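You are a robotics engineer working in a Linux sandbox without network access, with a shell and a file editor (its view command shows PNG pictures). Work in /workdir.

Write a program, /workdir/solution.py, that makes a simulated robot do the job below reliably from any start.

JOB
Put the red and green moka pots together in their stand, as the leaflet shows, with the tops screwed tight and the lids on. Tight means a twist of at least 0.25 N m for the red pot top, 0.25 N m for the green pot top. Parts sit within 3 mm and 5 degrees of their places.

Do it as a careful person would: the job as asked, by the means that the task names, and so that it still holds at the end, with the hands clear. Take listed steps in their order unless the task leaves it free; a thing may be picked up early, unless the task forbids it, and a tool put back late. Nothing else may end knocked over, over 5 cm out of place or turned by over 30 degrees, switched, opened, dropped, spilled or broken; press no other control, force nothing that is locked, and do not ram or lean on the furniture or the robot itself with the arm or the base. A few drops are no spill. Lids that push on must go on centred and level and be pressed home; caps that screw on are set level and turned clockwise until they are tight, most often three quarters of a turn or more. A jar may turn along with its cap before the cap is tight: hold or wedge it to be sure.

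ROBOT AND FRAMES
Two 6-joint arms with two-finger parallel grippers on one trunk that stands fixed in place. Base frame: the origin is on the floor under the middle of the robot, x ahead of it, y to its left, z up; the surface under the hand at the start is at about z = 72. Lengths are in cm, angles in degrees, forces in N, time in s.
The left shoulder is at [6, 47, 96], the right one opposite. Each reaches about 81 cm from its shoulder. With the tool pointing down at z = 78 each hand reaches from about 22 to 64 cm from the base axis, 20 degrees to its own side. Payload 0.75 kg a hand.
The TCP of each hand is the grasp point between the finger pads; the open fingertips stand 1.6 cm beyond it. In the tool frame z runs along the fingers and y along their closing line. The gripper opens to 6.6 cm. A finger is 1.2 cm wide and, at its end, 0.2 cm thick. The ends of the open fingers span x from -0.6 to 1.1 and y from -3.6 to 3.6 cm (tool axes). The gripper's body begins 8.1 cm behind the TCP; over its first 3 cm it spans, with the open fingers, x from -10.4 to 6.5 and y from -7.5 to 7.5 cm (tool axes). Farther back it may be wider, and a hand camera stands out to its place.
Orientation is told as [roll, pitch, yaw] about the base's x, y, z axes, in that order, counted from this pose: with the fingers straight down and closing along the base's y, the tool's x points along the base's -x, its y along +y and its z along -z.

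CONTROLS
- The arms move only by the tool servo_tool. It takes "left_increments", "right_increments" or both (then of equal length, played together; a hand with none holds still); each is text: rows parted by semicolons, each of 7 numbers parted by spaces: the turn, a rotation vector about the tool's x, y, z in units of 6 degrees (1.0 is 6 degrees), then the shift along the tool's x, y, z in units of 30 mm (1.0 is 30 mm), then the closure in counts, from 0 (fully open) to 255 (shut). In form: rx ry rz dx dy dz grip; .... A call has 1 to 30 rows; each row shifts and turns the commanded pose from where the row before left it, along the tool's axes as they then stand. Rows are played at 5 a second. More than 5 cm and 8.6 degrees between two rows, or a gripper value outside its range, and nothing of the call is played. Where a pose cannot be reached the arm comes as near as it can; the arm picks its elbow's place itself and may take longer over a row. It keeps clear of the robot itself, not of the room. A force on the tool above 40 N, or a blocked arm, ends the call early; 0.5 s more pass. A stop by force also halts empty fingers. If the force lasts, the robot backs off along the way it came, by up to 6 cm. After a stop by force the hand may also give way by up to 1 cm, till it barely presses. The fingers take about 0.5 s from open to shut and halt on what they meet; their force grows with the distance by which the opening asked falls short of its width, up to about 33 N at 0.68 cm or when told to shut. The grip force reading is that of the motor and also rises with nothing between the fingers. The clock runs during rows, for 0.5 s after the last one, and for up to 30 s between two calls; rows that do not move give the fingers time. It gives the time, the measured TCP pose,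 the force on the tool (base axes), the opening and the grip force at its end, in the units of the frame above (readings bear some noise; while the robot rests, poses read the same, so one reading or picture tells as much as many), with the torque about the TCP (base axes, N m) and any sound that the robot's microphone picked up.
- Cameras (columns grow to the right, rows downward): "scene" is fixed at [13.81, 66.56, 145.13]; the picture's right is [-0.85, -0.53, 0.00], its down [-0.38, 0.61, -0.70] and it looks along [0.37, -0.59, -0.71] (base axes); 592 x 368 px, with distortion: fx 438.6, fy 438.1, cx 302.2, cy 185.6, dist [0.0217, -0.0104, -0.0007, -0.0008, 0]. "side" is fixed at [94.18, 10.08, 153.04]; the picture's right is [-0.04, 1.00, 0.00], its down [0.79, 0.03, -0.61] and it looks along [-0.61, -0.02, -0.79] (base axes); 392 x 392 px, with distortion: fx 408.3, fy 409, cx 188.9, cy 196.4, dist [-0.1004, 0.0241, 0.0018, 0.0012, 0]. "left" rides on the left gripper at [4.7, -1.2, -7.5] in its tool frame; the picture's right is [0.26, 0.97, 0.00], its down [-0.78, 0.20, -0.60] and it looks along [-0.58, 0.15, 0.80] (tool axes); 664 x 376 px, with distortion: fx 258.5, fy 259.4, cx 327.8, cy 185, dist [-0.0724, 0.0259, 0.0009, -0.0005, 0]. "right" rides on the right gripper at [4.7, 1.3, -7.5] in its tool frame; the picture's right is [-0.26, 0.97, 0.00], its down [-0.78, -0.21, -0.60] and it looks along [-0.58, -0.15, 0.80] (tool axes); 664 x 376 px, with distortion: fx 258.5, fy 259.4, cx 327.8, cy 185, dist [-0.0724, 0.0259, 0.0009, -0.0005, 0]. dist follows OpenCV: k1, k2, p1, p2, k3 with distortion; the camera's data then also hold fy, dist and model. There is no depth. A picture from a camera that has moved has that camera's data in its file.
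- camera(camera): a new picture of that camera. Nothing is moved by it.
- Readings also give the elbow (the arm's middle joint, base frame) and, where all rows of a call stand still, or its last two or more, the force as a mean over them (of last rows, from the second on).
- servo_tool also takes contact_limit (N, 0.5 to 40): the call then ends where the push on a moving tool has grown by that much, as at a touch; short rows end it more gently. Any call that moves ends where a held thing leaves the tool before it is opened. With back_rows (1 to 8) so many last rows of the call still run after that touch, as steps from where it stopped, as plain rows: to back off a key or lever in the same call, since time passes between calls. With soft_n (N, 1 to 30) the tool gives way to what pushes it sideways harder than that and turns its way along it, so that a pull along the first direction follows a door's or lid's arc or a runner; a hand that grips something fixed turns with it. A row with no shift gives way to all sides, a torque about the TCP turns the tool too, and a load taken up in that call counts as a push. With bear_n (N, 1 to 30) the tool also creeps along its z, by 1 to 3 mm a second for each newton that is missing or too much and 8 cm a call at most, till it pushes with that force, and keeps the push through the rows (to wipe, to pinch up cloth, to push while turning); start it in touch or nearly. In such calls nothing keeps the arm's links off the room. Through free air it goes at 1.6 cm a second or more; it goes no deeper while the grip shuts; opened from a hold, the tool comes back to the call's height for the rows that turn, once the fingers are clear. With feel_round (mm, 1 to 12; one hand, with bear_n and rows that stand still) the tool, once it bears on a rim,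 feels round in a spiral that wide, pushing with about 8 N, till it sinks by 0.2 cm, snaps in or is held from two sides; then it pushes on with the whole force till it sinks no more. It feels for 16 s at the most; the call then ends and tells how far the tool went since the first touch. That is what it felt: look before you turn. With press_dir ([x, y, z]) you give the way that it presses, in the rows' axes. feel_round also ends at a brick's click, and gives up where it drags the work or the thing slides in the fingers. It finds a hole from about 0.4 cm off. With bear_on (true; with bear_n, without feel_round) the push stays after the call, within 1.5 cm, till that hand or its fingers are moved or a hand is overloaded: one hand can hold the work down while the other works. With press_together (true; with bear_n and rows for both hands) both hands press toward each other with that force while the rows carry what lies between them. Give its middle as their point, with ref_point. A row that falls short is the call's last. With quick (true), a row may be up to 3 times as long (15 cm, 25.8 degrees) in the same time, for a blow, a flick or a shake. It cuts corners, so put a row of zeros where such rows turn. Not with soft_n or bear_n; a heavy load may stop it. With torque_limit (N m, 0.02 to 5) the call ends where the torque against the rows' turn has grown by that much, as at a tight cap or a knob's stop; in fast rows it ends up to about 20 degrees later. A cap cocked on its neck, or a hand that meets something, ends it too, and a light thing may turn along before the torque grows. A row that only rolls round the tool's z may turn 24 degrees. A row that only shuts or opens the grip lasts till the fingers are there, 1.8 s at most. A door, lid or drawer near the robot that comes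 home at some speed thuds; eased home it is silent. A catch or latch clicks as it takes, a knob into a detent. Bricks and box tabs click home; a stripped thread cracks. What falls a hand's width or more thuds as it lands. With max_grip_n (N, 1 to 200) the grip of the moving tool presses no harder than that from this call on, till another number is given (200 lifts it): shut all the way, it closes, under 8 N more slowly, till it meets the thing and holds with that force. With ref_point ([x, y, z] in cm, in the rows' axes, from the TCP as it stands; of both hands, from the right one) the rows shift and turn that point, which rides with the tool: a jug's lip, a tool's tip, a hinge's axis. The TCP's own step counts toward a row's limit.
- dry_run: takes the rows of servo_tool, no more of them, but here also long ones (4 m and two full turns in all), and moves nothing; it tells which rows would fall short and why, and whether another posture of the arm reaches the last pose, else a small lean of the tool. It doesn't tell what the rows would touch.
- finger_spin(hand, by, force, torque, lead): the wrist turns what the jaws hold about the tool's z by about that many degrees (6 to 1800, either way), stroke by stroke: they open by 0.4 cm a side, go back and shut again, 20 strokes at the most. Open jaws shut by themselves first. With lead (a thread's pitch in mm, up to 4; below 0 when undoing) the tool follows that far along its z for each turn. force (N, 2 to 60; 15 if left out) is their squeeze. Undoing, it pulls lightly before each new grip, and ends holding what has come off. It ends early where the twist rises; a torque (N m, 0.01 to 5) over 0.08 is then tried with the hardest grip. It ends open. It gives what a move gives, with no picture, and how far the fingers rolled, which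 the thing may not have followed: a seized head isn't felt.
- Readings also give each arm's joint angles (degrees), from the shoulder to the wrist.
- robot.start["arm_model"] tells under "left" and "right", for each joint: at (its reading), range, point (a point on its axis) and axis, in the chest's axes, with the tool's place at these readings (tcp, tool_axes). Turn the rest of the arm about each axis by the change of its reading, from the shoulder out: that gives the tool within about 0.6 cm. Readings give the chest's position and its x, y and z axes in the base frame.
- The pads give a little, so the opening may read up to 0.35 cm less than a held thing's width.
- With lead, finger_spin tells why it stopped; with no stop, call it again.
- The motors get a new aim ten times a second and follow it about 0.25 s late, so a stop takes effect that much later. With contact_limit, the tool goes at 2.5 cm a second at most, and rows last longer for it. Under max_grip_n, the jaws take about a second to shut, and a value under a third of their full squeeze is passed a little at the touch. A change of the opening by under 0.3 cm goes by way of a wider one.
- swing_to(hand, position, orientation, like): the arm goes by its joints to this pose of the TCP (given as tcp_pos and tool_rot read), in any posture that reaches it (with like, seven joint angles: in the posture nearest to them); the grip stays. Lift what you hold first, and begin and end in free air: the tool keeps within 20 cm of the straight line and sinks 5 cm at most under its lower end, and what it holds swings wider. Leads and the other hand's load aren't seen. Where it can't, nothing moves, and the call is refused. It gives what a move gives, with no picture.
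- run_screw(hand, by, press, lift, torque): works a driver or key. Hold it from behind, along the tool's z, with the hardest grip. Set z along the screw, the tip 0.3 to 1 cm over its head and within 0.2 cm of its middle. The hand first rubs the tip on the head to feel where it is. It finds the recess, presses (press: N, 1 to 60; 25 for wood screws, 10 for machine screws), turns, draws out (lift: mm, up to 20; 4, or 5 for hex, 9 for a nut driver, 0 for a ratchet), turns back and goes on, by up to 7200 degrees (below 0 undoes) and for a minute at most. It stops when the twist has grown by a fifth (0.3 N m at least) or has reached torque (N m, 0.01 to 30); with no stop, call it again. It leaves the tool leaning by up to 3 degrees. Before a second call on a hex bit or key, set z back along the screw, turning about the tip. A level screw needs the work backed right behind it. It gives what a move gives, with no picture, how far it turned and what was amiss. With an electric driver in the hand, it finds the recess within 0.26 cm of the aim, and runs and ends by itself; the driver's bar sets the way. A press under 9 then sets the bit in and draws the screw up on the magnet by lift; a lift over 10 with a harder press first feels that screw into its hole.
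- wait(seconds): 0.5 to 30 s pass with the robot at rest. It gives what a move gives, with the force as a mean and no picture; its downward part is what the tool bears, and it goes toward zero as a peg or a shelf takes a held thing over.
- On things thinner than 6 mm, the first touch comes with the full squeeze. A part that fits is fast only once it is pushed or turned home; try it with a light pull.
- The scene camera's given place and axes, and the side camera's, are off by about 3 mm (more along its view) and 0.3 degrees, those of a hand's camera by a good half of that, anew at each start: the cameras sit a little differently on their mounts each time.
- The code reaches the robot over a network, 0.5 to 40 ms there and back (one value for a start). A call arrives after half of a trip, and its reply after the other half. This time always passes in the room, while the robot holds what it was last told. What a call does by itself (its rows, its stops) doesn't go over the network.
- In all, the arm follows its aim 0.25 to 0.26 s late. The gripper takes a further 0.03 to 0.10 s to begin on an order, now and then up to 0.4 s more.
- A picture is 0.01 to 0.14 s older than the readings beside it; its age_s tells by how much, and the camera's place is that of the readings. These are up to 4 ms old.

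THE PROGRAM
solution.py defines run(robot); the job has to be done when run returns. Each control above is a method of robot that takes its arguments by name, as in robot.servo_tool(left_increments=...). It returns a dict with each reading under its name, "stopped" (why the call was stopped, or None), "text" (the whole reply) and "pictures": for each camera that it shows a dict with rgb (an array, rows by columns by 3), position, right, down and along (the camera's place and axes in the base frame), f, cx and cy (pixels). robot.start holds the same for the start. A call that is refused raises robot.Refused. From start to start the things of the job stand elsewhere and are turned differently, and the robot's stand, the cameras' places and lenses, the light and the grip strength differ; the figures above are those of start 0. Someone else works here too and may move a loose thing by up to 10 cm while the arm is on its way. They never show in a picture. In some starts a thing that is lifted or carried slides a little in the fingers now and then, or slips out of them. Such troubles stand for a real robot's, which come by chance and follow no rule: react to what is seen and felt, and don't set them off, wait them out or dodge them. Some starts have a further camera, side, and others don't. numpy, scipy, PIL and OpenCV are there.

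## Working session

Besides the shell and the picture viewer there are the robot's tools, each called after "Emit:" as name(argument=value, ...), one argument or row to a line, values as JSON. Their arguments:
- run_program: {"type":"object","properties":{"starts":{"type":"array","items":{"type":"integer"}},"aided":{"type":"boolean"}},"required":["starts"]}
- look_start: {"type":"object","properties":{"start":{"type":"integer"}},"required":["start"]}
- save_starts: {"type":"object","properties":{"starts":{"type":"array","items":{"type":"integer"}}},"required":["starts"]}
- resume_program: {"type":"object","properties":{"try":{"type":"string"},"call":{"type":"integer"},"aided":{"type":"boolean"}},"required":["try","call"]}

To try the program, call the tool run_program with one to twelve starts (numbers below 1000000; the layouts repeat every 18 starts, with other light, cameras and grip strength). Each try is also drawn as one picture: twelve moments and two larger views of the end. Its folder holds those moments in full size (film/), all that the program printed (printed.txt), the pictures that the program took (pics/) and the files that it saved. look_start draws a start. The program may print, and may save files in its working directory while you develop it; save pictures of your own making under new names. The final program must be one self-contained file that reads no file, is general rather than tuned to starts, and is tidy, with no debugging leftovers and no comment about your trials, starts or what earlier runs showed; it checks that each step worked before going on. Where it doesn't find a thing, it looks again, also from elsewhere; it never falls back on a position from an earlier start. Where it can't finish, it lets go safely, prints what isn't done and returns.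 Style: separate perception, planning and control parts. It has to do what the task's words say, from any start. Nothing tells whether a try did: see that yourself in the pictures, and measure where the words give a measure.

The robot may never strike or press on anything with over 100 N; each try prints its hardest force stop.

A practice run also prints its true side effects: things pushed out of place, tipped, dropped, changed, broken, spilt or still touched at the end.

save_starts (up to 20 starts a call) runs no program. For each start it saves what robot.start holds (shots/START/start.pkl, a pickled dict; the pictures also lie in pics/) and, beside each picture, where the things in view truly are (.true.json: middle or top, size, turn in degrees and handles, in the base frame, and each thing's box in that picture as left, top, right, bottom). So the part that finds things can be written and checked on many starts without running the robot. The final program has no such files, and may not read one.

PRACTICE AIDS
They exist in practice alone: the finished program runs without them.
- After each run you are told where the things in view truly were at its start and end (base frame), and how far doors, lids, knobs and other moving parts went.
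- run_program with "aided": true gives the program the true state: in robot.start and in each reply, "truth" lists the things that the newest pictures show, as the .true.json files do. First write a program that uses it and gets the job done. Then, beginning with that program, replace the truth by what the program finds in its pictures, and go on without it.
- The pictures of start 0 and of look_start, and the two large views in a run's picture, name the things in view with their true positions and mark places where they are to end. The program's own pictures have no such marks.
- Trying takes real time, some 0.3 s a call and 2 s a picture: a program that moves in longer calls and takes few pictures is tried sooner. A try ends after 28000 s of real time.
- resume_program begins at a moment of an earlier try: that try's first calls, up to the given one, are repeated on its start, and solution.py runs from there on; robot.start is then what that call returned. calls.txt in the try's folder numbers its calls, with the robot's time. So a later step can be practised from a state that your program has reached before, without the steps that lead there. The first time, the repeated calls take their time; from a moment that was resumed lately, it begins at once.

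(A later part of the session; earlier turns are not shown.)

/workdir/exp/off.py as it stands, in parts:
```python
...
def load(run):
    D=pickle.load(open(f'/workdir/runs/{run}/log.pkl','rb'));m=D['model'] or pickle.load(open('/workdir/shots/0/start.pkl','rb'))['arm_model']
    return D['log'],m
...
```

```bash
cd /workdir; cat src/x_arm.py exp/dbg.py exp/s2.py build.sh
```

```text
# ======================================================================================
# Control: one arm
# ======================================================================================

ROW_SHIFT, ROW_TURN = 3.0, rad(6.0)
SHOULDER = 1
SINKING_LEAD = rad(0.45)       # what the shoulder's command must be ahead for it to sink
RISING_LEAD = rad(-0.036)      # the same for rising, for each cm of reach


class Arm:
    """Moves one hand in the calibrated frame and takes its pictures."""

    def __init__(self, robot, readings, side):
        self.robot, self.readings, self.side = robot, readings, side
        chest = Pose(np.array(readings["chest position"]), nearest_rotation(np.array(readings["chest axes"]).T))
        self.chain = Chain(readings["arm_model"][side], chest)
        self.calibration = Calibration(self.chain)
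        self.closure = 0
        self.command, self.command_known = self.joints, False

    def read(self, name):
        return self.readings[f"{self.side}_{name}"]

    @property
    def read_pose(self):
        axes = Rotation.from_euler("xyz", self.read("tool_rot"), degrees=True).as_matrix() @ TOOL_DOWN
        return Pose(np.array(self.read("tcp_pos")), axes)

    @property
    def joints(self):
        """The joints' readings, refined by the finer reading of the tool's pose."""
        joints = rad(np.array(self.read("joint angles"))[MOVING_JOINTS])
        pose, jacobian, _ = self.chain.state(joints)
        weight = np.r_[[rad(0.03) / 0.01] * 3, [1.0] * 3]
        rows = np.vstack([jacobian * weight[:, None], np.eye(6)])
        wanted = np.r_[pose.error_to(self.read_pose) * weight, np.zeros(6)]
        return joints + np.linalg.lstsq(rows, wanted, rcond=None)[0]

    @property
    def pose(self):
        return self.calibration.tool(self.joints)

    @property
    def opening(self):
        return self.read("grip_width")

    @property
    def push(self):
        """The upward force on the tool, with the joints' friction in it."""
        return self.read("contact_force")[2]

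    def look(self):
        picture = self.robot.camera(camera=self.side)["pictures"][self.side]
        view = HandView(picture, self.side, self.joints, self.read_pose, self.opening)
        self.calibration.place(view)
        return view

    def play(self, commands, **options):
        """Plays a list of joint commands, a row or more each. Returns why it stopped, if it did."""
        rows, last = [], self.chain.pose(self.command)
        for joints in commands:
            pose = self.chain.pose(joints)
            shift, spin = pose.point - last.point, turn_of(last.axes.T @ pose.axes)
            count = max(1, math.ceil(norm(shift) / 4.5), math.ceil(deg(norm(spin)) / 8.0))
            for i in range(count):
                local = shift @ last.axes @ turn(spin * i / count)
                numbers = np.r_[spin / ROW_TURN, local / ROW_SHIFT] / count
                rows.append(" ".join(f"{n:.5f}" for n in numbers) + f" {self.closure}")
            last = pose
        for first in range(0, len(rows), 30):
            increments = {f"{self.side}_increments": "; ".join(rows[first:first + 30])}
            reply = self.robot.servo_tool(**increments, **options)
            self.readings.update(reply)
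            if reply["stopped"]:
                self.command, self.command_known = self.joints, False
                return reply["stopped"]
        self.command = commands[-1]
        return None

    def shoulder_lead(self, joints, sinking):
        wrist = self.chain.wrist(self.chain.pose(joints))
        return SINKING_LEAD if sinking else RISING_LEAD * norm((wrist - self.chain.shoulder)[:2])

    def follow(self, poses, fine=False, rest=0, **options):
        """Goes through the poses, with the shoulder's friction made up for.

        With `fine`, the trim that the other joints have been given stays.
        """
        offsets, last = self.calibration.offsets, self.joints
        trim, commands = self.command - last, []
        for pose in poses:
            joints = self.chain.solve(pose, last + offsets) - offsets
            change = joints[SHOULDER] - last[SHOULDER]
            if abs(change) > rad(0.1):
                lead = self.shoulder_lead(joints, change > 0)
                if abs(lead - trim[SHOULDER]) > rad(0.6) or not fine:
                    trim[SHOULDER] = lead
                    if not commands:
                        commands.append(last + trim)
            if not fine:
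                trim[np.arange(6) != SHOULDER] *= 0.5
            commands.append(joints + trim)
            last = joints
        before = self.joints
        stopped = self.play(commands + commands[-1:] * rest, **options)
        travel = (self.joints - before)[SHOULDER]
        if not (stopped or self.command_known) and abs(travel) > rad(1.0):
            self.command, self.command_known = self.joints, True
            self.command[SHOULDER] += trim[SHOULDER]
        return stopped

    def move(self, pose, step=3.0, **options):
        """Goes straight to `pose`, `step` cm a row, rolling the way that the wrist's range allows."""
        return self.follow(self.chain.line(self.pose, pose, step), **options)

    def error(self, goal, tip):
        """How far the point `tip` of the tool frame, and the tool's axes, are from `goal`."""
        pose = self.pose
        return np.r_[goal.to_world(tip) - pose.to_world(tip), pose.error_to(goal)[3:]]

    def nudge(self, error, tip, sink=0.0, gain=0.6):
        """One small step against the error, sideways and in angle, and `sink` cm down."""
        pose, jacobian, _ = self.chain.state(self.joints + self.calibration.offsets)
        jacobian[:3] += np.cross(jacobian[3:].T, pose.axes @ tip).T
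        step = np.linalg.solve(jacobian, [0, 0, -sink, 0, 0, 0])
        weight = 1 / np.r_[0.04, 0.04, 0.4, rad([0.6, 0.6, 0.6])]
        rows = np.vstack([jacobian * weight[:, None], np.diag(1 / rad([1.0, 0.01, 1.0, 1.0, 1.0, 1.0]))])
        wanted = np.r_[error * [1, 1, 0, 1, 1, 1] * weight, np.zeros(6)]
        return self.play([self.command + step + gain * np.linalg.lstsq(rows, wanted, rcond=None)[0]])

    def settle(self, goal, tip=(0, 0, 0), within=0.06, angle=rad(0.8), tries=10):
        """Brings the point `tip` of the tool frame over or under where `goal` has it."""
        for attempt in range(tries + 1):
            error = self.error(goal, tip)
            if norm(error[:2]) < within and norm(error[3:]) < angle:
                return True
            if attempt == tries or self.nudge(error, tip):
                return False

    def sink(self, goal, tip=(0, 0, 0), within=0.1, force=8.0, step=0.25):
        """Sinks to `goal` in small steps, keeping in line. Returns the height that is left."""
        waited = 0
        for _ in range(80):
            error = self.error(goal, tip)
            if -error[2] < 0.08 or self.push > force:
                break
            waited = waited + 1 if norm(error[:2]) > within and waited < 3 else 0
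            if self.nudge(error, tip, 0.0 if waited else min(step, max(-error[2] * 0.7, 0.1))):
                break
        return -self.error(goal, tip)[2]

    def set_opening(self, width, force=200):
        self.closure = int(np.clip(round(255 * (1 - width / OPEN_WIDTH)), 0, 255))
        return self.play([self.command], max_grip_n=force)


import pickle
np.set_printoptions(precision=2,suppress=True,linewidth=200)
class Rec:
    """records pictures and truth"""
    def __init__(s,robot):
        s.r=robot;s.start=robot.start;s.Refused=robot.Refused;s.last=dict(robot.start);s.log=[];s.truth={};s.tag='';s.n=0;s.note(robot.start);s.f=open('trace.txt','w')
    def note(s,r):
        for t in (r.get('truth') or []): s.truth[t['name']]=t
    def __getattr__(s,name):
        def f(**k):
            r=getattr(s.r,name)(**k);s.last.update(r);s.note(r);s.n+=1
            if name!='camera':
                d='left' if ('left_increments' in k or k.get('hand')=='left') else 'right'
                s.f.write(f"{s.n} {name} {d} rows {k.get(d+'_increments','').count(';')+1} { {a:b for a,b in k.items() if not a.endswith('increments')} } p {r.get(d+'_tcp_pos')} rot {r.get(d+'_tool_rot')} F {r.get(d+'_contact_force')} M {r.get(d+'_moment')} w {r.get(d+'_grip_width')} {r.get(d+'_finger_force')} {[l for l in r['text'].split(chr(10)) if not l.startswith(('left','right','chest','time','stops so'))]}\n");s.f.flush()
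            if name=='camera': s.log.append(dict(tag=s.tag,n=s.n,cam=k['camera'],pic=r['pictures'][k['camera']],truth=dict(s.truth),read={k:v for k,v in s.last.items() if k not in('pictures','text','truth')}))
            return r
        return f
    def save(s,**k): pickle.dump(dict(log=s.log,model=s.start.get('arm_model'),**k),open('log.pkl','wb'))
def tr(R,*ns):
    for n in ns:
        t=R.truth[n];print('   truth',n,t['centre'],'yaw',t['yaw'],'tilt',t['tilt'],t['foot_top_z'])
def show(A,tag):
    L=A.readings;d=A.side;P=A.pose
    print(tag,'#',A.robot.n,'p',P.point,'rpy',Rotation.from_matrix(P.axes@TOOL_DOWN).as_euler('xyz',degrees=True).round(1),'F',L[d+'_contact_force'],'M',L[d+'_moment'],'w',L[d+'_grip_width'],L[d+'_finger_force'],[l[:150] for l in L['text'].split('\n') if not l.startswith(('left','right','chest','time','stops so'))] or '')
CALX={'left':np.array([0.27,0.48,-0.33,-1.76,1.48,1.54,0.14,0.03,0.11,0.11,-0.28,-0.03]),'right':np.array([0.67,0.26,0,-1.15,-0.38,0.73,-0.08,0.08,-0.02,0.01,-0.11,-0.01])}
def arms0(robot):
    R=Rec(robot);rd=dict(robot.start)
    if 'arm_model' not in rd: rd['arm_model']=pickle.load(open('/workdir/shots/0/start.pkl','rb'))['arm_model']
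    out=[]
    for s in('left','right'):
        A=Arm(R,rd,s);x=CALX[s].copy();x[:6]=rad(x[:6]);x[9:]=rad(x[9:]);A.calibration.values=x;out.append(A)
    return R,*out
DEBUG=[]
def run(robot):
    R=Rec(robot);rd=dict(robot.start);arms={s:Arm(R,rd,s) for s in('left','right')};views=[]
    vs=[HandView(p,c,arms[c].joints,arms[c].read_pose,arms[c].opening) if c in arms else View(p) for c,p in rd['pictures'].items()]
    b=glimpse_board(vs).point
    arms['right'].move(parking_pose(arms['right'].chain),4)
    for s,A in arms.items():
        for P in survey_poses(A.chain,b):
            st=A.move(P,4,rest=1);views.append(A.look())
            if st: print(st)
        A.move(parking_pose(A.chain),4)
    R.save()
#!/bin/bash
cd /workdir
CORE=$(ls src/*.py | sort -V | tr '\n' ' ')
case "$1" in
 core) cat $(cat src/ORDER) exp/dbg.py "${@:2}" > solution.py;;
 final) cat $(cat src/ORDER) > solution.py;;
esac
python3 -c "import ast;ast.parse(open('solution.py').read())"
```

```bash
cd /workdir; cat exp/h5.py; cat exp/e9.py exp/e11.py exp/e13.py; cat exp/off.py exp/cal.py exp/det.py
```

```text
BZ=73.1
RINGS={'boiler':[(2.4,6.2),(2.17,6.2)],'funnel':[(2.4,5.25),(2.02,5.25)],'gasket':[(2.65,.8),(1.95,.55)],'plate':[(2.25,.15)],'top':[(3.1,7.4),(2.87,7.4),(.42,6.2)],'lid':[(3.1,.8),(.57,3.1)],'pocket':[(3.07,0)]}
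STAND=Outline.rectangle(21,8.4,2.4,.3)+Outline.rings([(3.07,2.4)]).shifted([-6,0,0])+Outline.rings([(2.67,2.4)]).shifted([6,0,0])
OFF=np.array([-.33,.32,-.1])
def cyl(p,r,h): return p+Outline.rings([(r,0),(r,h)],.6).points
def ring(v,rings,p,zs=.02,span=.5,tilt=.005,tag=''):
    o=Outline.rings(rings);P=Pose(np.array(p,float),np.eye(3))
    if span: P=search_outline([v],o,P,span)
    f=fit_outline([v],o,P,[1,1,zs,tilt,tilt,1e-3]);print('  ring',tag,f.pose.point,'tilt',deg(f.pose.axes[:2,2]),'sup %.2f seen %.2f'%(f.support,f.seen));return f.pose
def tc(R,n): return np.array(R.truth[n]['centre'])+OFF
def find(A,kind,p,span=.8,zs=.05,tag='',tilt=.005):
    A.robot.tag=kind+' '+tag;v=A.look();return ring(v,RINGS[kind],p,zs,span,tilt,kind+' '+tag).point,v
def rise(A,z,step=1.):
    P=A.pose
    for k in range(3):
        if A.pose.point[2]<z-.7: A.move(Pose(at_height(P.point,z),P.axes),step,fine=True)
def hover(A,p,yaw,z=92):
    rise(A,z,1.5);A.move(Pose(at_height(p,z),hand_axes(rad(yaw))))
def stand(A,hide=None):
    R=A.robot;R.tag='stand';v=A.look();t=R.truth['pot stand']
    if hide is not None: v.hide(hide)
    P=Pose(at_height(np.array(t['centre'])+OFF,BZ),turn(UP*rad(t['yaw'])))
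    f=fit_outline([v],STAND,P,[.5,.5,.1,.005,.005,.02]);print('  stand',f.pose.point,deg(bearing(f.pose.axes[:,0])).round(2),'sup %.2f seen %.2f'%(f.support,f.seen),t['centre'],t['yaw'])
    return f.pose.to_world([-6,0,2.4])
def pick(A,kind,name,foot,gz,yaw,force=12):
    R=A.robot;ax=hand_axes(rad(yaw))
    for k in range(2):
        t=R.truth[name];c=np.array(t['centre'])+OFF
        if kind=='top': c+=1.6*level(rad(t['yaw']))
        hover(A,c,yaw);A.move(Pose(at_height(c,foot+gz+3.5),ax),rest=1)
        c0=t['centre'];c,_=find(A,kind,at_height(c,foot),tag='pre')
        if R.truth[name]['centre']==c0: break
    P=Pose(at_height(c,foot+gz),ax);A.move(P.shifted(UP*2.5),.5,fine=True);A.settle(P)
    left=A.sink(P);A.set_opening(0,force);show(A,'grip %s left %.2f'%(kind,left))
    c,v=find(A,kind,c,0,tag='gripped');loc=v.tool.to_local(c);print('  local',loc)
    return loc
def over(A,kind,loc,target,yaw,above):
    ax=hand_axes(rad(yaw));P=Pose(target-ax@loc,ax)
    hover(A,P.point,yaw,max(93,P.point[2]+above+4));A.move(P.shifted(UP*above),1.,rest=1)
    c,v=find(A,kind,A.pose.to_world(loc),0,tag='held');loc=v.tool.to_local(c);print('  local',loc)
    return loc,v,c
def down(A,loc,target,yaw,tag,**k):
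    ax=hand_axes(rad(yaw));P=Pose(target-ax@loc,ax);A.settle(P,loc);n=A.robot.n
    left=A.sink(P,loc,**k);show(A,tag+' left %.2f calls %d err %s'%(left,A.robot.n-n,A.error(P,loc)[:2]))
def run(robot):
    R,A,B=arms0(robot);yaw=-30;ax=hand_axes(rad(yaw))
    B.move(Pose(np.array([30,-40,100.]),hand_axes(rad(20))))
    def back(z): A.set_opening(6.6);rise(A,z,.7);show(A,'risen')
    hover(A,[44.6,15.4],yaw);A.move(Pose(np.array([44.6,15.4,84.]),ax),rest=2)
    pk=stand(A)
    loc=pick(A,'boiler','large boiler',BZ,5.0,-40,20)
    for k in range(3):
        loc,v,c=over(A,'boiler',loc,pk,yaw,2);old=pk;pk=stand(A,cyl(c,3.1,6.2))
        if norm(pk-old)<.5: break
    pk=old if norm(pk-old)<.3 else pk
    down(A,loc,pk-UP*1.5,yaw,'boiler');back(85)
    c,_=find(A,'boiler',at_height(pk,BZ+1.5),tag='placed');tr(R,'large boiler','pot stand')
    RIM=BZ+7.7
    loc=pick(A,'funnel','large filled funnel',BZ,5.3+1.1,-15)
    loc,v,_=over(A,'funnel',loc,at_height(c,RIM-5.2),yaw,6)
    down(A,loc,at_height(c,RIM-5.2+.8),yaw,'funnel',force=7);back(85)
    c,_=find(A,'funnel',at_height(c,RIM-5.2),tag='placed');tr(R,'large filled funnel','large boiler')
    loc=pick(A,'gasket','large gasket',BZ,1.78,-60)
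    loc,v,_=over(A,'gasket',loc,at_height(c,RIM),yaw,2)
    down(A,loc,at_height(c,RIM-1),yaw,'gasket');back(85)
    c,_=find(A,'gasket',at_height(c,RIM-.3),zs=.3,tag='placed',tilt=.05);tr(R,'large gasket','large boiler')
    gtop=R.truth['large gasket']['foot_top_z'][1]-.1
    loc=pick(A,'plate','large filter plate',BZ+.7,2.0,-25)
    loc,v,_=over(A,'plate',loc,at_height(c,gtop),yaw,2)
    down(A,loc,at_height(c,gtop-1),yaw,'plate');back(85)
    c2,_=find(A,'plate',at_height(c,gtop-.3),zs=.3,tag='placed',tilt=.05);tr(R,'large filter plate','large gasket','large boiler')
    loc=pick(A,'top','red pot top',BZ,6.6,0,30)
    loc,v,_=over(A,'top',loc,at_height(c,gtop),90,2.5);show(A,'top over');print(repr(c),repr(loc),gtop)
    R.save()
def run(robot):
    R,A,B=arms0(robot);A.closure=255;c=np.array([44.75,15.33,86.1])
    def st(tag):
        R.tag=tag;A.look();show(A,tag);print('      ',[(R.truth[n]['yaw'],R.truth[n]['centre']) for n in('red pot top','large boiler','pot stand')],R.truth['red pot top']['foot_top_z'])
    A.set_opening(6.6);rise(A,90.5,.5);st('risen')
    for y in(-150,-90,-30): A.move(Pose(at_height(c,92),hand_axes(rad(y))))
    A.move(Pose(at_height(c,89.5),hand_axes(rad(-30))),.7);c2,_=find(A,'top',at_height(c,79.7));c=at_height(c2,86.1)
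    down(A,np.zeros(3),c,-30,'regrip');A.set_opening(0,40);st('regrip')
    for i in range(12):
        r=R.servo_tool(left_increments=';'.join(['0 0 .5 0 0 0 255']*5),bear_n=8,torque_limit=.8);A.readings.update(r)
        st('turn %d'%i)
        if r['stopped']: break
    R.save()
def run(robot):
    R,A,B=arms0(robot);A.closure=255;c=np.array([44.9,15.3,86.1])
    def st(tag):
        R.tag=tag;A.look();show(A,tag);print('      rel',(R.truth['red pot top']['yaw']-R.truth['large boiler']['yaw'])%360,[(R.truth[n]['yaw'],R.truth[n]['centre']) for n in('red pot top','large boiler','pot stand')],R.truth['red pot top']['foot_top_z'])
    for f in (15,15,22,22,22,28,28,28):
        r=R.servo_tool(left_increments=';'.join(['0 0 0 0 0 0 255']*4+['0 0 .5 0 0 0 255']*5),bear_n=f,torque_limit=1.2);A.readings.update(r)
        st('turn %d'%f)
    A.command=A.joints;A.command_known=False
    r=R.wait(seconds=1);A.readings.update(r);show(A,'wait')
    A.set_opening(6.6);show(A,'open');rise(A,91,.5);st('risen')
    c,_=find(A,'top',at_height(c,79.45));yaw=-30
    hover(A,c,yaw,95)
    loc=pick(A,'lid','red pot lid',BZ,3.4,-30,20)
    hover(A,A.pose.point,yaw,97)
    loc,v,_=over(A,'lid',loc,at_height(c,86.9),yaw,2.5)
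    down(A,loc,at_height(c,85.5),yaw,'lid');R.tag='lid down';A.look();tr(R,'red pot lid','red pot top')
    for f in (12,20,28):
        A.sink(Pose(at_height(c,85)-A.pose.axes@loc,A.pose.axes),loc,force=f);show(A,'press');R.tag='lid press';A.look();tr(R,'red pot lid')
    R.save()
"""offline: load the core + a log, rebuild views"""
import sys,pickle
sys.path.insert(0,'/workdir')
from mont import mont
exec(''.join(open('/workdir/'+f).read() for f in open('/workdir/src/ORDER').read().split()+['exp/dbg.py']))
class Fake:
    def __init__(s,l): s.l=l
    def camera(s,camera): return {'pictures':{camera:s.l['pic']}}
def view_of(l,model,cal=None):
    rd=dict(l['read']);rd['arm_model']=model
    A=Arm(Fake(l),rd,l['cam']);x=CALX[l['cam']].copy();x[:6]=rad(x[:6]);x[9:]=rad(x[9:]);A.calibration.values=x if cal is None else cal
    return A.look()
def load(run):
    D=pickle.load(open(f'/workdir/runs/{run}/log.pkl','rb'));m=D['model'] or pickle.load(open('/workdir/shots/0/start.pkl','rb'))['arm_model']
    return D['log'],m
def draw(v,outl,pose,scale=3,crop=None,half=110):
    im=cv2.resize(v.rgb[:,:,::-1],None,fx=scale,fy=scale,interpolation=cv2.INTER_CUBIC)
    px=v.project(pose.to_world(outl.points))
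    for p in px: cv2.circle(im,tuple(((p+.5)*scale-.5).round().astype(int)),1,(0,255,0),-1)
    c=(px.mean(0) if crop is None else np.array(crop))*scale
    im=cv2.copyMakeBorder(im,*[half*scale]*4,cv2.BORDER_CONSTANT);c=c.astype(int)
    return im[c[1]:c[1]+2*half*scale,c[0]:c[0]+2*half*scale]

NAMES={('boiler','large'):'large boiler',('boiler','small'):'small boiler',('funnel','large'):'large filled funnel',('funnel','small'):'small filled funnel',('gasket','large'):'large gasket',('gasket','small'):'small gasket',('plate','large'):'large filter plate',('plate','small'):'small filter plate',('top','large'):'red pot top',('top','small'):'green pot top',('lid','large'):'red pot lid',('lid','small'):'green pot lid'}
def foot(T,key):
    t=T[NAMES[key]];c=at_height(t['centre'],t['foot_top_z'][0])
    return c+1.6*level(rad(t['yaw'])) if key[0]=='top' else c
from off import *
import time,os
def survey(run,n=None,use=None):
    log,m=load(run);cals={};views=[]
    for l in log[:n]:
        v=view_of(l,m,np.zeros(12));views.append(v)
        if l['cam'] not in cals:
            rd=dict(l['read']);rd['arm_model']=m;cals[l['cam']]=Arm(None,rd,l['cam']).calibration
    f=f'/workdir/runs/{run}/'+os.environ.get('CAL','cal')+'.pkl'
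    if use is None and os.path.exists(f):
        vals,pts=pickle.load(open(f,'rb'))
        for s in cals: cals[s].values=vals[s]
        for v in views: cals[v.side].place(v)
    else:
        if use is not None: views=[views[i] for i in use]
        pts=calibrate(views,cals)
        if use is None: pickle.dump(({s:c.values for s,c in cals.items()},pts),open(f,'wb'))
    return views,cals,pts,log[-1]['truth']
def nice(c): x=c.values.copy();x[:6]=deg(x[:6]);x[9:]=deg(x[9:]);return x
from cal import *
import off
def rigid(F,T):
    a=np.array([foot(T,k) for k,sh in SHAPES.items() if sh in F]);b=np.array([F[sh].pose.point for k,sh in SHAPES.items() if sh in F]);ok=norm(a-b,axis=1)<2
    ma,mb=a[ok].mean(0),b[ok].mean(0);x,y=a[ok]-ma,b[ok]-mb;R=turn(UP*math.atan2(np.cross(x,y)[:,2].sum(),(x*y)[:,:2].sum()))
    return lambda p:(p-ma)@R.T+mb
if __name__=='__main__':
  for run in sys.argv[1:]:
    views,cals,info,T=survey(run);t=time.time();off.DEBUG.clear()
    B=find_board(views);S=find_stand(views,B.pose);t1=time.time()
    B.pose.point[2]=S.pose.point[2]
    F=find_parts(views,B.pose,list(SHAPES.values()));t2=time.time();g=rigid(F,T)
    C=off.DEBUG[0];P={sh:g(foot(T,k)) for k,sh in SHAPES.items()};sc=[];mg=[];fl=[]
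    for sh,p in P.items():
        sc.append(max([x[0] for x in C if x[1]==sh and norm(x[2]-p)<.5]+[0]));mg.append(sc[-1]-max([x[0] for x in C if x[1]!=sh and norm((x[2]-p)[:2])<2]+[0]))
        fl.append(max([x[0] for x in C if x[1]==sh and min(norm((x[2]-q)[:2])-s.radius for s,q in P.items())>0]+[0]))
        if sh not in F or norm(F[sh].pose.point-p)>.35: print('   BAD',sh,sh in F and F[sh].pose.point-p)
    N=list(P);i,j,k=np.argmin(sc),np.argmin(mg),np.argmax(fl)
    e0=np.array([F[sh].pose.point-P[sh] for sh in F]).std(0);c0={s:nice(c) for s,c in cals.items()}
    t3=time.time();refine(views,cals,info,[S,*F.values()]);t3=time.time()-t3;g=rigid(F,T);e1=np.array([F[sh].pose.point-g(foot(T,k)) for k,sh in SHAPES.items() if sh in F]).std(0)
    print(run[4:],'%.0f+%.0f+%.0fs'%(t1-t,t2-t1,t3),
      'low %s %.2f margin %s %.2f false %s %.2f'%(N[i],sc[i],N[j],mg[j],N[k],fl[k]))
    pickle.dump(({s:c.values for s,c in cals.items()},info),open(f'/workdir/runs/{run}/cal2.pkl','wb'))
```

```bash
cd /workdir; cat exp/plan.py; python3 - <<'E'
import pickle
d=pickle.load(open('shots/0/start.pkl','rb'))
print(d.keys())
T=pickle.load(open('shots/all.pkl','rb'))
print(type(T), list(T.keys())[:20] if hasattr(T,'keys') else len(T))
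t=T[0]
for k,v in (t.items() if hasattr(t,'items') else enumerate(t)): print(k,v)
E
```

```text
from off import *
import time
ALL=pickle.load(open('/workdir/shots/all.pkl','rb'))
def bench_of(T):
    b=T['moka parts board'];B=Thing(BOARD_OUTLINE,upright(at_height(b['centre'],73.2),rad(b['yaw']+180)));t=T['pot stand'];S=Thing(STAND_OUTLINE,upright(at_height(t['centre'],73.2),rad(t['yaw'])))
    return Bench(B,S,{sh:Thing(Outline.rings(sh.rings),upright(foot(T,k),rad(T[NAMES[k]]['yaw']+180)),sh) for k,sh in SHAPES.items()})
st=pickle.load(open('/workdir/shots/0/start.pkl','rb'));CH={s:Arm(None,st,s).chain for s in('left','right')}
def simulate(b):
    P=Planner(CH,b);out=[];sh=P.stand_shift(b.stand.pose.point)
    if sh.any():
        g=P.stand_grip(sh);out.append('drag%s%s'%(sh[:2],g and g[0][0]+'%.1f'%g[2]))
        if g: b.move_stand(b.stand.pose.shifted(sh))
    out.append('screw %s'%['%s%.0f'%(x[0][0],x[1]) for x in(P.screwing_side(b.axis(z)) for z in SIZES)])
    for kind in KINDS:
        for z in SIZES:
            s=SHAPES[kind,z];part=b.parts[s];txt=''
            for _ in range(3):
                m=P.move(part)
                if m is None: txt+='FAIL';break
                txt+='%s%d'%(m.side[0].upper(),round(deg(m.lean)))
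                if m.spot is None: break
                part.pose=upright(m.spot,part.pose.yaw+m.place_yaw-m.pick_yaw);txt+='>'
            if m and m.cost>3: txt+='(%.0f)'%m.cost
            part.pose=upright(b.seat(s),b.stand.pose.yaw+np.pi);b.placed.add(s);out.append((kind[:2]+':' if z=='large' else '')+txt)
    return ' '.join(out)
if __name__=='__main__':
    for k in map(int,sys.argv[1:]):
        t=time.time();print(k,simulate(bench_of(ALL[k])),'%.0fs'%(time.time()-t))
dict_keys(['stopped', 'text', 'time_s', 'left_tcp_pos', 'left_tool_rot', 'left_contact_force', 'left_moment', 'left_grip_width', 'left_finger_force', 'left_joint angles', 'left_elbow', 'right_tcp_pos', 'right_tool_rot', 'right_contact_force', 'right_moment', 'right_grip_width', 'right_finger_force', 'right_joint angles', 'right_elbow', 'chest position', 'chest axes', 'pictures', 'arm_model'])
<class 'dict'> [0, 1, 2, 3, 4, 5, 6, 7, 8, 9, 10, 11, 12, 13, 14, 15, 16, 17]
pot stand {'name': 'pot stand', 'centre': [44.9, 9.1, 74.4], 'size': [21.0, 8.4, 2.4], 'yaw': -90.0, 'tilt': 0, 'foot_top_z': [73.2, 75.6], 'box': [191, 77, 370, 178]}
large boiler {'name': 'large boiler', 'centre': [33.3, 22.7, 76.3], 'size': [6.0, 6.0, 6.2], 'yaw': -90.0, 'tilt': 0, 'foot_top_z': [73.2, 79.4], 'box': [387, 41, 456, 108]}
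large filled funnel {'name': 'large filled funnel', 'centre': [57.7, 32.9, 75.9], 'size': [4.8, 4.8, 5.3], 'yaw': -165.0, 'tilt': 0, 'foot_top_z': [73.2, 78.5], 'box': [394, 221, 418, 255]}
large gasket {'name': 'large gasket', 'centre': [33.4, 4.5, 73.6], 'size': [5.3, 5.3, 0.8], 'yaw': -90.0, 'tilt': 0, 'foot_top_z': [73.2, 74.0], 'box': [230, -7, 283, 52]}
large filter plate {'name': 'large filter plate', 'centre': [55.8, 23.1, 74.5], 'size': [4.5, 4.5, 1.2], 'yaw': -90.0, 'tilt': 0, 'foot_top_z': [73.9, 75.1], 'box': [341, 199, 369, 218]}
red pot lid {'name': 'red pot lid', 'centre': [31.0, 32.5, 74.7], 'size': [6.2, 6.2, 3.1], 'yaw': -89.0, 'tilt': 0, 'foot_top_z': [73.2, 76.3], 'box': [466, 46, 519, 101]}
small boiler {'name': 'small boiler', 'centre': [36.0, -4.4, 75.9], 'size': [5.2, 5.2, 5.4], 'yaw': -176.0, 'tilt': 0, 'foot_top_z': [73.2, 78.6], 'box': [120, -2, 197, 61]}
small filled funnel {'name': 'small filled funnel', 'centre': [55.4, -13.8, 75.5], 'size': [4.0, 4.0, 4.5], 'yaw': 5.0, 'tilt': 0, 'foot_top_z': [73.2, 77.7]}
small gasket {'name': 'small gasket', 'centre': [33.3, 13.5, 73.6], 'size': [4.5, 4.5, 0.8], 'yaw': -90.0, 'tilt': 0, 'foot_top_z': [73.2, 74.0], 'box': [318, 24, 360, 69]}
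small filter plate {'name': 'small filter plate', 'centre': [55.9, -4.9, 74.5], 'size': [3.7, 3.7, 1.2], 'yaw': -90.0, 'tilt': 0, 'foot_top_z': [73.9, 75.1]}
green pot lid {'name': 'green pot lid', 'centre': [35.3, -14.2, 74.7], 'size': [5.4, 5.4, 3.1], 'yaw': 121.0, 'tilt': 0, 'foot_top_z': [73.2, 76.3], 'box': [27, -10, 92, 23]}
red pot top {'name': 'red pot top', 'centre': [45.8, 30.1, 76.9], 'size': [9.4, 6.2, 7.4], 'yaw': -180.0, 'tilt': 0, 'foot_top_z': [73.2, 80.6], 'box': [403, 139, 467, 180]}
green pot top {'name': 'green pot top', 'centre': [46.1, -11.9, 76.4], 'size': [8.6, 5.4, 6.4], 'yaw': -180.0, 'tilt': 0, 'foot_top_z': [73.2, 79.6], 'box': [37, 64, 135, 127]}
moka parts board {'name': 'moka parts board', 'centre': [44.4, 9.1, 73.4], 'size': [54.0, 33.0, 2.8], 'yaw': -90.0, 'tilt': 0, 'foot_top_z': [72.0, 74.8], 'box': [20, -10, 530, 232]}
walnut divider {'name': 'walnut divider', 'centre': [55.0, -32.5, 73.0], 'size': [19.8, 0.8, 4.0], 'yaw': -90.0, 'tilt': 90, 'foot_top_z': [72.6, 73.4], 'box': [-14, 120, 15, 130]}
```

View /workdir/start0/pics/000_scene.png

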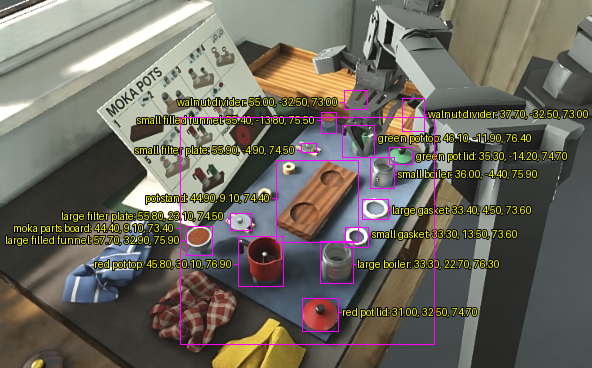

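```bash
cd /workdir; ls runs | head -40; cat runs/017*/printed.txt | cut -c1-330 | head -60; cat runs/016*/printed.txt | cut -c1-260 | tail -30
```

```text
002_start4
003_start0
004_start0
004_start2
004_start5
005_start0
006_start0
007_start0
008_start0
009_start0
010_start0
011_start0
012_start0
013_start0
014_start0
015_start0
016_start0
017_start0
018_start0
018_start1
018_start2
018_start3
018_start4
018_start5
018_start6
018_start7
018_start8
019_start10
019_start11
019_start12
019_start13
019_start14
019_start15
019_start16
019_start17
019_start21
019_start9
turn 15 # 2 p [45.   15.22 84.93] rpy [-0.7 -0.3 24.7] F [-3.1, 3.3, 13.5] M [0.32, 0.25, 0.32] w 5.92 27.7 
      rel 153.0 [(59.0, [44.4, 13.6, 83.3]), (-94.0, [45.2, 15.0, 77.8]), (-90.0, [45.0, 9.0, 74.4])] [79.5, 87.0]
turn 15 # 4 p [45.12 15.22 84.72] rpy [-0.7 -0.6 10.3] F [-6.2, 5.3, 15.3] M [0.16, -0.08, 0.5] w 5.89 27.7 
      rel 149.0 [(47.0, [44.3, 13.8, 83.3]), (-102.0, [45.3, 15.0, 77.8]), (-91.0, [45.1, 9.0, 74.4])] [79.5, 87.0]
turn 22 # 6 p [45.2  15.24 83.22] rpy [-0.4 -0.9 -4. ] F [-3.0, 1.6, 27.2] M [1.19, 0.48, 0.59] w 5.76 30.4 
      rel 140.0 [(32.0, [44.0, 14.1, 83.2]), (-108.0, [45.3, 15.0, 77.8]), (-91.0, [45.1, 8.9, 74.4])] [79.5, 87.0]
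turn 22 # 8 p [45.23 15.15 83.23] rpy [ -0.2  -1.2 -19.7] F [-3.0, 4.8, 24.4] M [0.7, 0.65, 0.56] w 5.76 30.0 
      rel 139.0 [(17.0, [43.9, 14.5, 83.2]), (-122.0, [45.4, 14.9, 77.8]), (-91.0, [45.1, 8.9, 74.4])] [79.5, 87.0]
turn 22 # 10 p [45.24 15.1  83.22] rpy [ -0.1  -1.3 -34.1] F [-6.0, 5.4, 24.9] M [0.61, 0.12, 0.63] w 5.76 30.5 
      rel 137.0 [(2.0, [43.8, 14.8, 83.2]), (-135.0, [45.4, 14.9, 77.8]), (-91.0, [45.1, 8.9, 74.4])] [79.5, 87.0]
turn 28 # 12 p [45.26 15.05 83.25] rpy [  0.   -1.5 -38. ] F [2.6, -2.3, 5.4] M [0.05, 0.13, -0.07] w 5.76 30.1 ['stopped in row 8 (left hand): the force on the tool passed its limit at 40 N (the readings are from after the stop); the commanded pose is now the mea']
      rel 136.0 [(-2.0, [43.8, 14.9, 83.3]), (-138.0, [45.4, 14.9, 77.8]), (-91.0, [45.2, 8.8, 74.4])] [79.5, 87.0]
turn 28 # 14 p [45.66 14.72 83.36] rpy [  0.2  -3.3 -49.8] F [-17.0, 12.4, 26.0] M [0.45, 0.69, 0.58] w 5.79 31.1 
      rel 134.0 [(-13.0, [44.3, 14.8, 83.4]), (-147.0, [45.6, 14.7, 77.9]), (-91.0, [45.3, 8.8, 74.4])] [79.4, 87.4]
turn 28 # 16 p [45.64 13.97 83.32] rpy [  1.5  -4.3 -66.8] F [-8.8, 5.6, 26.0] M [0.09, 1.13, 0.09] w 5.79 29.9 
      rel 134.0 [(-15.0, [44.0, 14.9, 83.3]), (-149.0, [45.6, 14.7, 77.9]), (-92.0, [45.3, 8.7, 74.4])] [79.5, 87.2]
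wait # 17 p [45.67 13.95 83.32] rpy [  1.5  -4.4 -66.8] F [-8.4, 5.6, 26.8] M [0.05, 1.09, 0.12] w 5.8 30.1 
open # 18 p [45.65 13.95 83.38] rpy [  1.5  -4.5 -66.8] F [3.5, -3.4, 0.9] M [0.15, 0.13, -0.01] w 6.63 0.0 
risen # 21 p [45.65 14.08 91.31] rpy [  1.6  -4.7 -67. ] F [-2.7, 2.9, -5.5] M [-0.18, -0.11, -0.01] w 6.63 0.0 
      rel 134.0 [(-15.0, [44.1, 15.2, 83.3]), (-149.0, [45.6, 14.8, 77.8]), (-92.0, [45.3, 8.7, 74.4])] [79.6, 87.0]
  ring top  [45.4  15.13 79.5 ] tilt [-0.02  0.08] sup 0.79 seen 1.00
  ring lid pre [30.75 32.71 73.11] tilt [0.02 0.07] sup 0.91 seen 1.00
grip lid left 0.08 # 54 p [30.77 32.54 76.56] rpy [ -0.2  -0.2 -30.1] F [-3.0, 1.2, 2.3] M [-0.03, -0.14, -0.02] w 1.47 19.1 
  ring lid gripped [30.73 32.64 73.12] tilt [-0.    0.02] sup 0.88 seen 0.61
  local [0.09 0.07 3.44]
  ring lid held [45.78 15.02 89.92] tilt [-0.05  0.09] sup 0.84 seen 0.61
  local [0.09 0.09 3.42]
lid left 0.73 calls 18 err [-0.09  0.09] # 80 p [45.52 14.93 89.65] rpy [ -0.   -0.1 -30. ] F [5.4, -3.7, 8.3] M [0.09, 0.23, -0.01] w 1.47 19.1 
   truth red pot lid [45.7, 14.7, 87.9] yaw -89.0 tilt 0 [86.3, 89.5]
   truth red pot top [44.1, 15.2, 83.3] yaw -15.0 tilt 0 [79.5, 87.0]
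press # 85 p [45.53 14.94 89.61] rpy [  0.   -0.2 -30.1] F [6.3, -6.0, 13.2] M [0.21, 0.16, -0.05] w 1.47 19.7 
   truth red pot lid [45.7, 14.7, 87.9] yaw -89.0 tilt 0 [86.3, 89.5]
press # 96 p [45.45 14.99 89.21] rpy [ -0.2  -1.1 -30.1] F [9.2, -5.3, 22.0] M [0.19, 0.25, 0.0] w 1.47 19.8 
   truth red pot lid [45.6, 14.7, 87.9] yaw -89.0 tilt 0 [86.3, 89.4]
press # 104 p [45.43 14.99 89.16] rpy [ -0.2  -1.5 -30.1] F [8.2, -4.8, 33.0] M [0.32, 0.34, -0.03] w 1.47 19.1 
   truth red pot lid [45.6, 14.7, 87.9] yaw -89.0 tilt 0 [86.3, 89.4]
turn 7 # 49 p [44.95 15.3  85.66] rpy [-0.3 -0.4  9.2] F [-5.7, 3.9, 9.3] M [0.1, -0.07, 0.22] w 6.08 31.9 
       [(33.0, [43.9, 14.1, 83.3]), (-119.0, [45.2, 15.0, 77.8]), (-90.0, [45.0, 9.0, 74.4])] [79.6, 87.0]
turn 8 # 51 p [44.96 15.3  85.65] rpy [-0.3 -0.4 -5.5] F [-3.7, 3.8, 10.5] M [0.29, -0.03, 0.3] w 6.08 32.5 
       [(19.0, [43.7, 14.5, 83.3]), (-133.0, [45.2, 15.0, 77.8]), (-90.0, [45.0, 9.0, 74.4])] [79.5, 87.0]
turn 9 # 53 p [44.97 15.31 85.63] rpy [ -0.1  -0.5 -20.7] F [-3.3, 2.4, 8.3] M [0.12, 0.2, 0.24] w 6.08 32.5 
       [(4.0, [43.7, 14.9, 83.3]), (-147.0, [45.3, 15.0, 77.8]), (-90.0, [45.0, 9.0, 74.4])] [79.6, 87.0]
turn 10 # 55 p [44.96 15.29 85.62] rpy [ -0.   -0.5 -35.3] F [-0.6, 0.5, 12.2] M [0.03, 0.26, 0.34] w 6.08 31.7 
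       [(-11.0, [43.7, 15.3, 83.3]), (-161.0, [45.2, 15.0, 77.8]), (-91.0, [45.0, 9.0, 74.4])] [79.5, 87.0]
turn 11 # 57 p [44.92 15.18 85.63] rpy [  0.1  -0.6 -50.7] F [-3.8, 4.0, 8.4] M [-0.03, 0.12, 0.24] w 6.08 32.8 
       [(-26.0, [43.8, 15.6, 83.3]), (-175.0, [45.2, 14.9, 77.8]), (-91.0, [45.0, 9.0, 74.4])] [79.6, 87.0]
turn 12 # 59 p [44.96 15.17 85.61] rpy [  0.2  -0.6 -65.2] F [2.3, -1.8, 12.8] M [-0.01, 0.49, 0.33] w 6.08 32.1 
       [(-40.0, [44.0, 15.9, 83.3]), (171.0, [45.3, 14.9, 77.8]), (-91.0, [45.0, 9.0, 74.4])] [79.6, 87.0]
turn 13 # 61 p [44.96 15.18 85.58] rpy [  0.3  -0.6 -80.1] F [1.4, -0.7, 10.9] M [-0.03, 0.3, 0.33] w 6.05 31.8 
       [(-54.0, [44.3, 16.2, 83.3]), (157.0, [45.2, 14.9, 77.8]), (-91.0, [45.1, 9.0, 74.4])] [79.6, 87.0]
turn 14 # 63 p [44.95 15.1  85.54] rpy [  0.6  -0.6 -95.5] F [0.0, 0.2, 10.5] M [0.07, 0.36, 0.25] w 6.05 31.9 
       [(-69.0, [44.6, 16.3, 83.3]), (143.0, [45.2, 14.8, 77.8]), (-91.0, [45.1, 8.9, 74.4])] [79.6, 87.0]
turn 15 # 65 p [44.97 15.15 85.4 ] rpy [   0.6   -0.4 -110.5] F [2.2, -2.5, 12.4] M [0.2, 0.48, 0.3] w 5.95 29.3 
       [(-79.0, [44.9, 16.4, 83.3]), (133.0, [45.2, 14.8, 77.8]), (-91.0, [45.1, 8.9, 74.4])] [79.6, 87.0]
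turn 16 # 67 p [44.95 15.11 85.37] rpy [   0.8   -0.1 -125.6] F [-1.2, -0.6, 9.6] M [0.16, 0.21, 0.26] w 5.95 29.0 
       [(-94.0, [45.3, 16.4, 83.3]), (119.0, [45.2, 14.8, 77.8]), (-91.0, [45.1, 8.9, 74.4])] [79.5, 87.0]
turn 17 # 69 p [44.97 15.11 85.35] rpy [   0.9    0.  -140.9] F [-0.4, 0.3, 10.6] M [0.26, 0.15, 0.2] w 5.95 28.8 
       [(-109.0, [45.7, 16.3, 83.3]), (105.0, [45.2, 14.8, 77.8]), (-91.0, [45.1, 8.9, 74.4])] [79.6, 87.0]
turn 18 # 71 p [44.97 15.15 85.33] rpy [   0.7    0.3 -156.1] F [-0.6, 0.7, 10.9] M [0.28, 0.18, 0.19] w 5.95 28.7 
       [(-124.0, [46.1, 16.2, 83.3]), (90.0, [45.2, 14.9, 77.8]), (-91.0, [45.1, 8.9, 74.4])] [79.6, 87.0]
turn 19 # 73 p [45.03 15.16 85.33] rpy [   0.7    0.5 -171.1] F [-1.5, 0.6, 9.9] M [0.23, 0.02, 0.18] w 5.95 28.8 
       [(-138.0, [46.4, 15.9, 83.3]), (76.0, [45.3, 14.9, 77.8]), (-91.0, [45.1, 8.9, 74.4])] [79.6, 87.0]
turn 20 # 75 p [45.03 15.27 85.31] rpy [  0.4   0.5 174.5] F [-7.2, 6.5, 7.9] M [-0.14, -0.25, 0.25] w 5.95 28.6 
       [(-152.0, [46.7, 15.7, 83.3]), (62.0, [45.3, 15.0, 77.8]), (-91.0, [45.1, 8.9, 74.4])] [79.6, 87.0]
turn 21 # 77 p [45.06 15.25 85.22] rpy [  0.3   0.7 159.6] F [-7.8, 6.6, 8.1] M [-0.19, -0.19, 0.27] w 5.94 28.2 
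       [(-166.0, [46.8, 15.4, 83.3]), (49.0, [45.3, 15.0, 77.8]), (-91.0, [45.1, 8.9, 74.4])] [79.6, 87.0]
```

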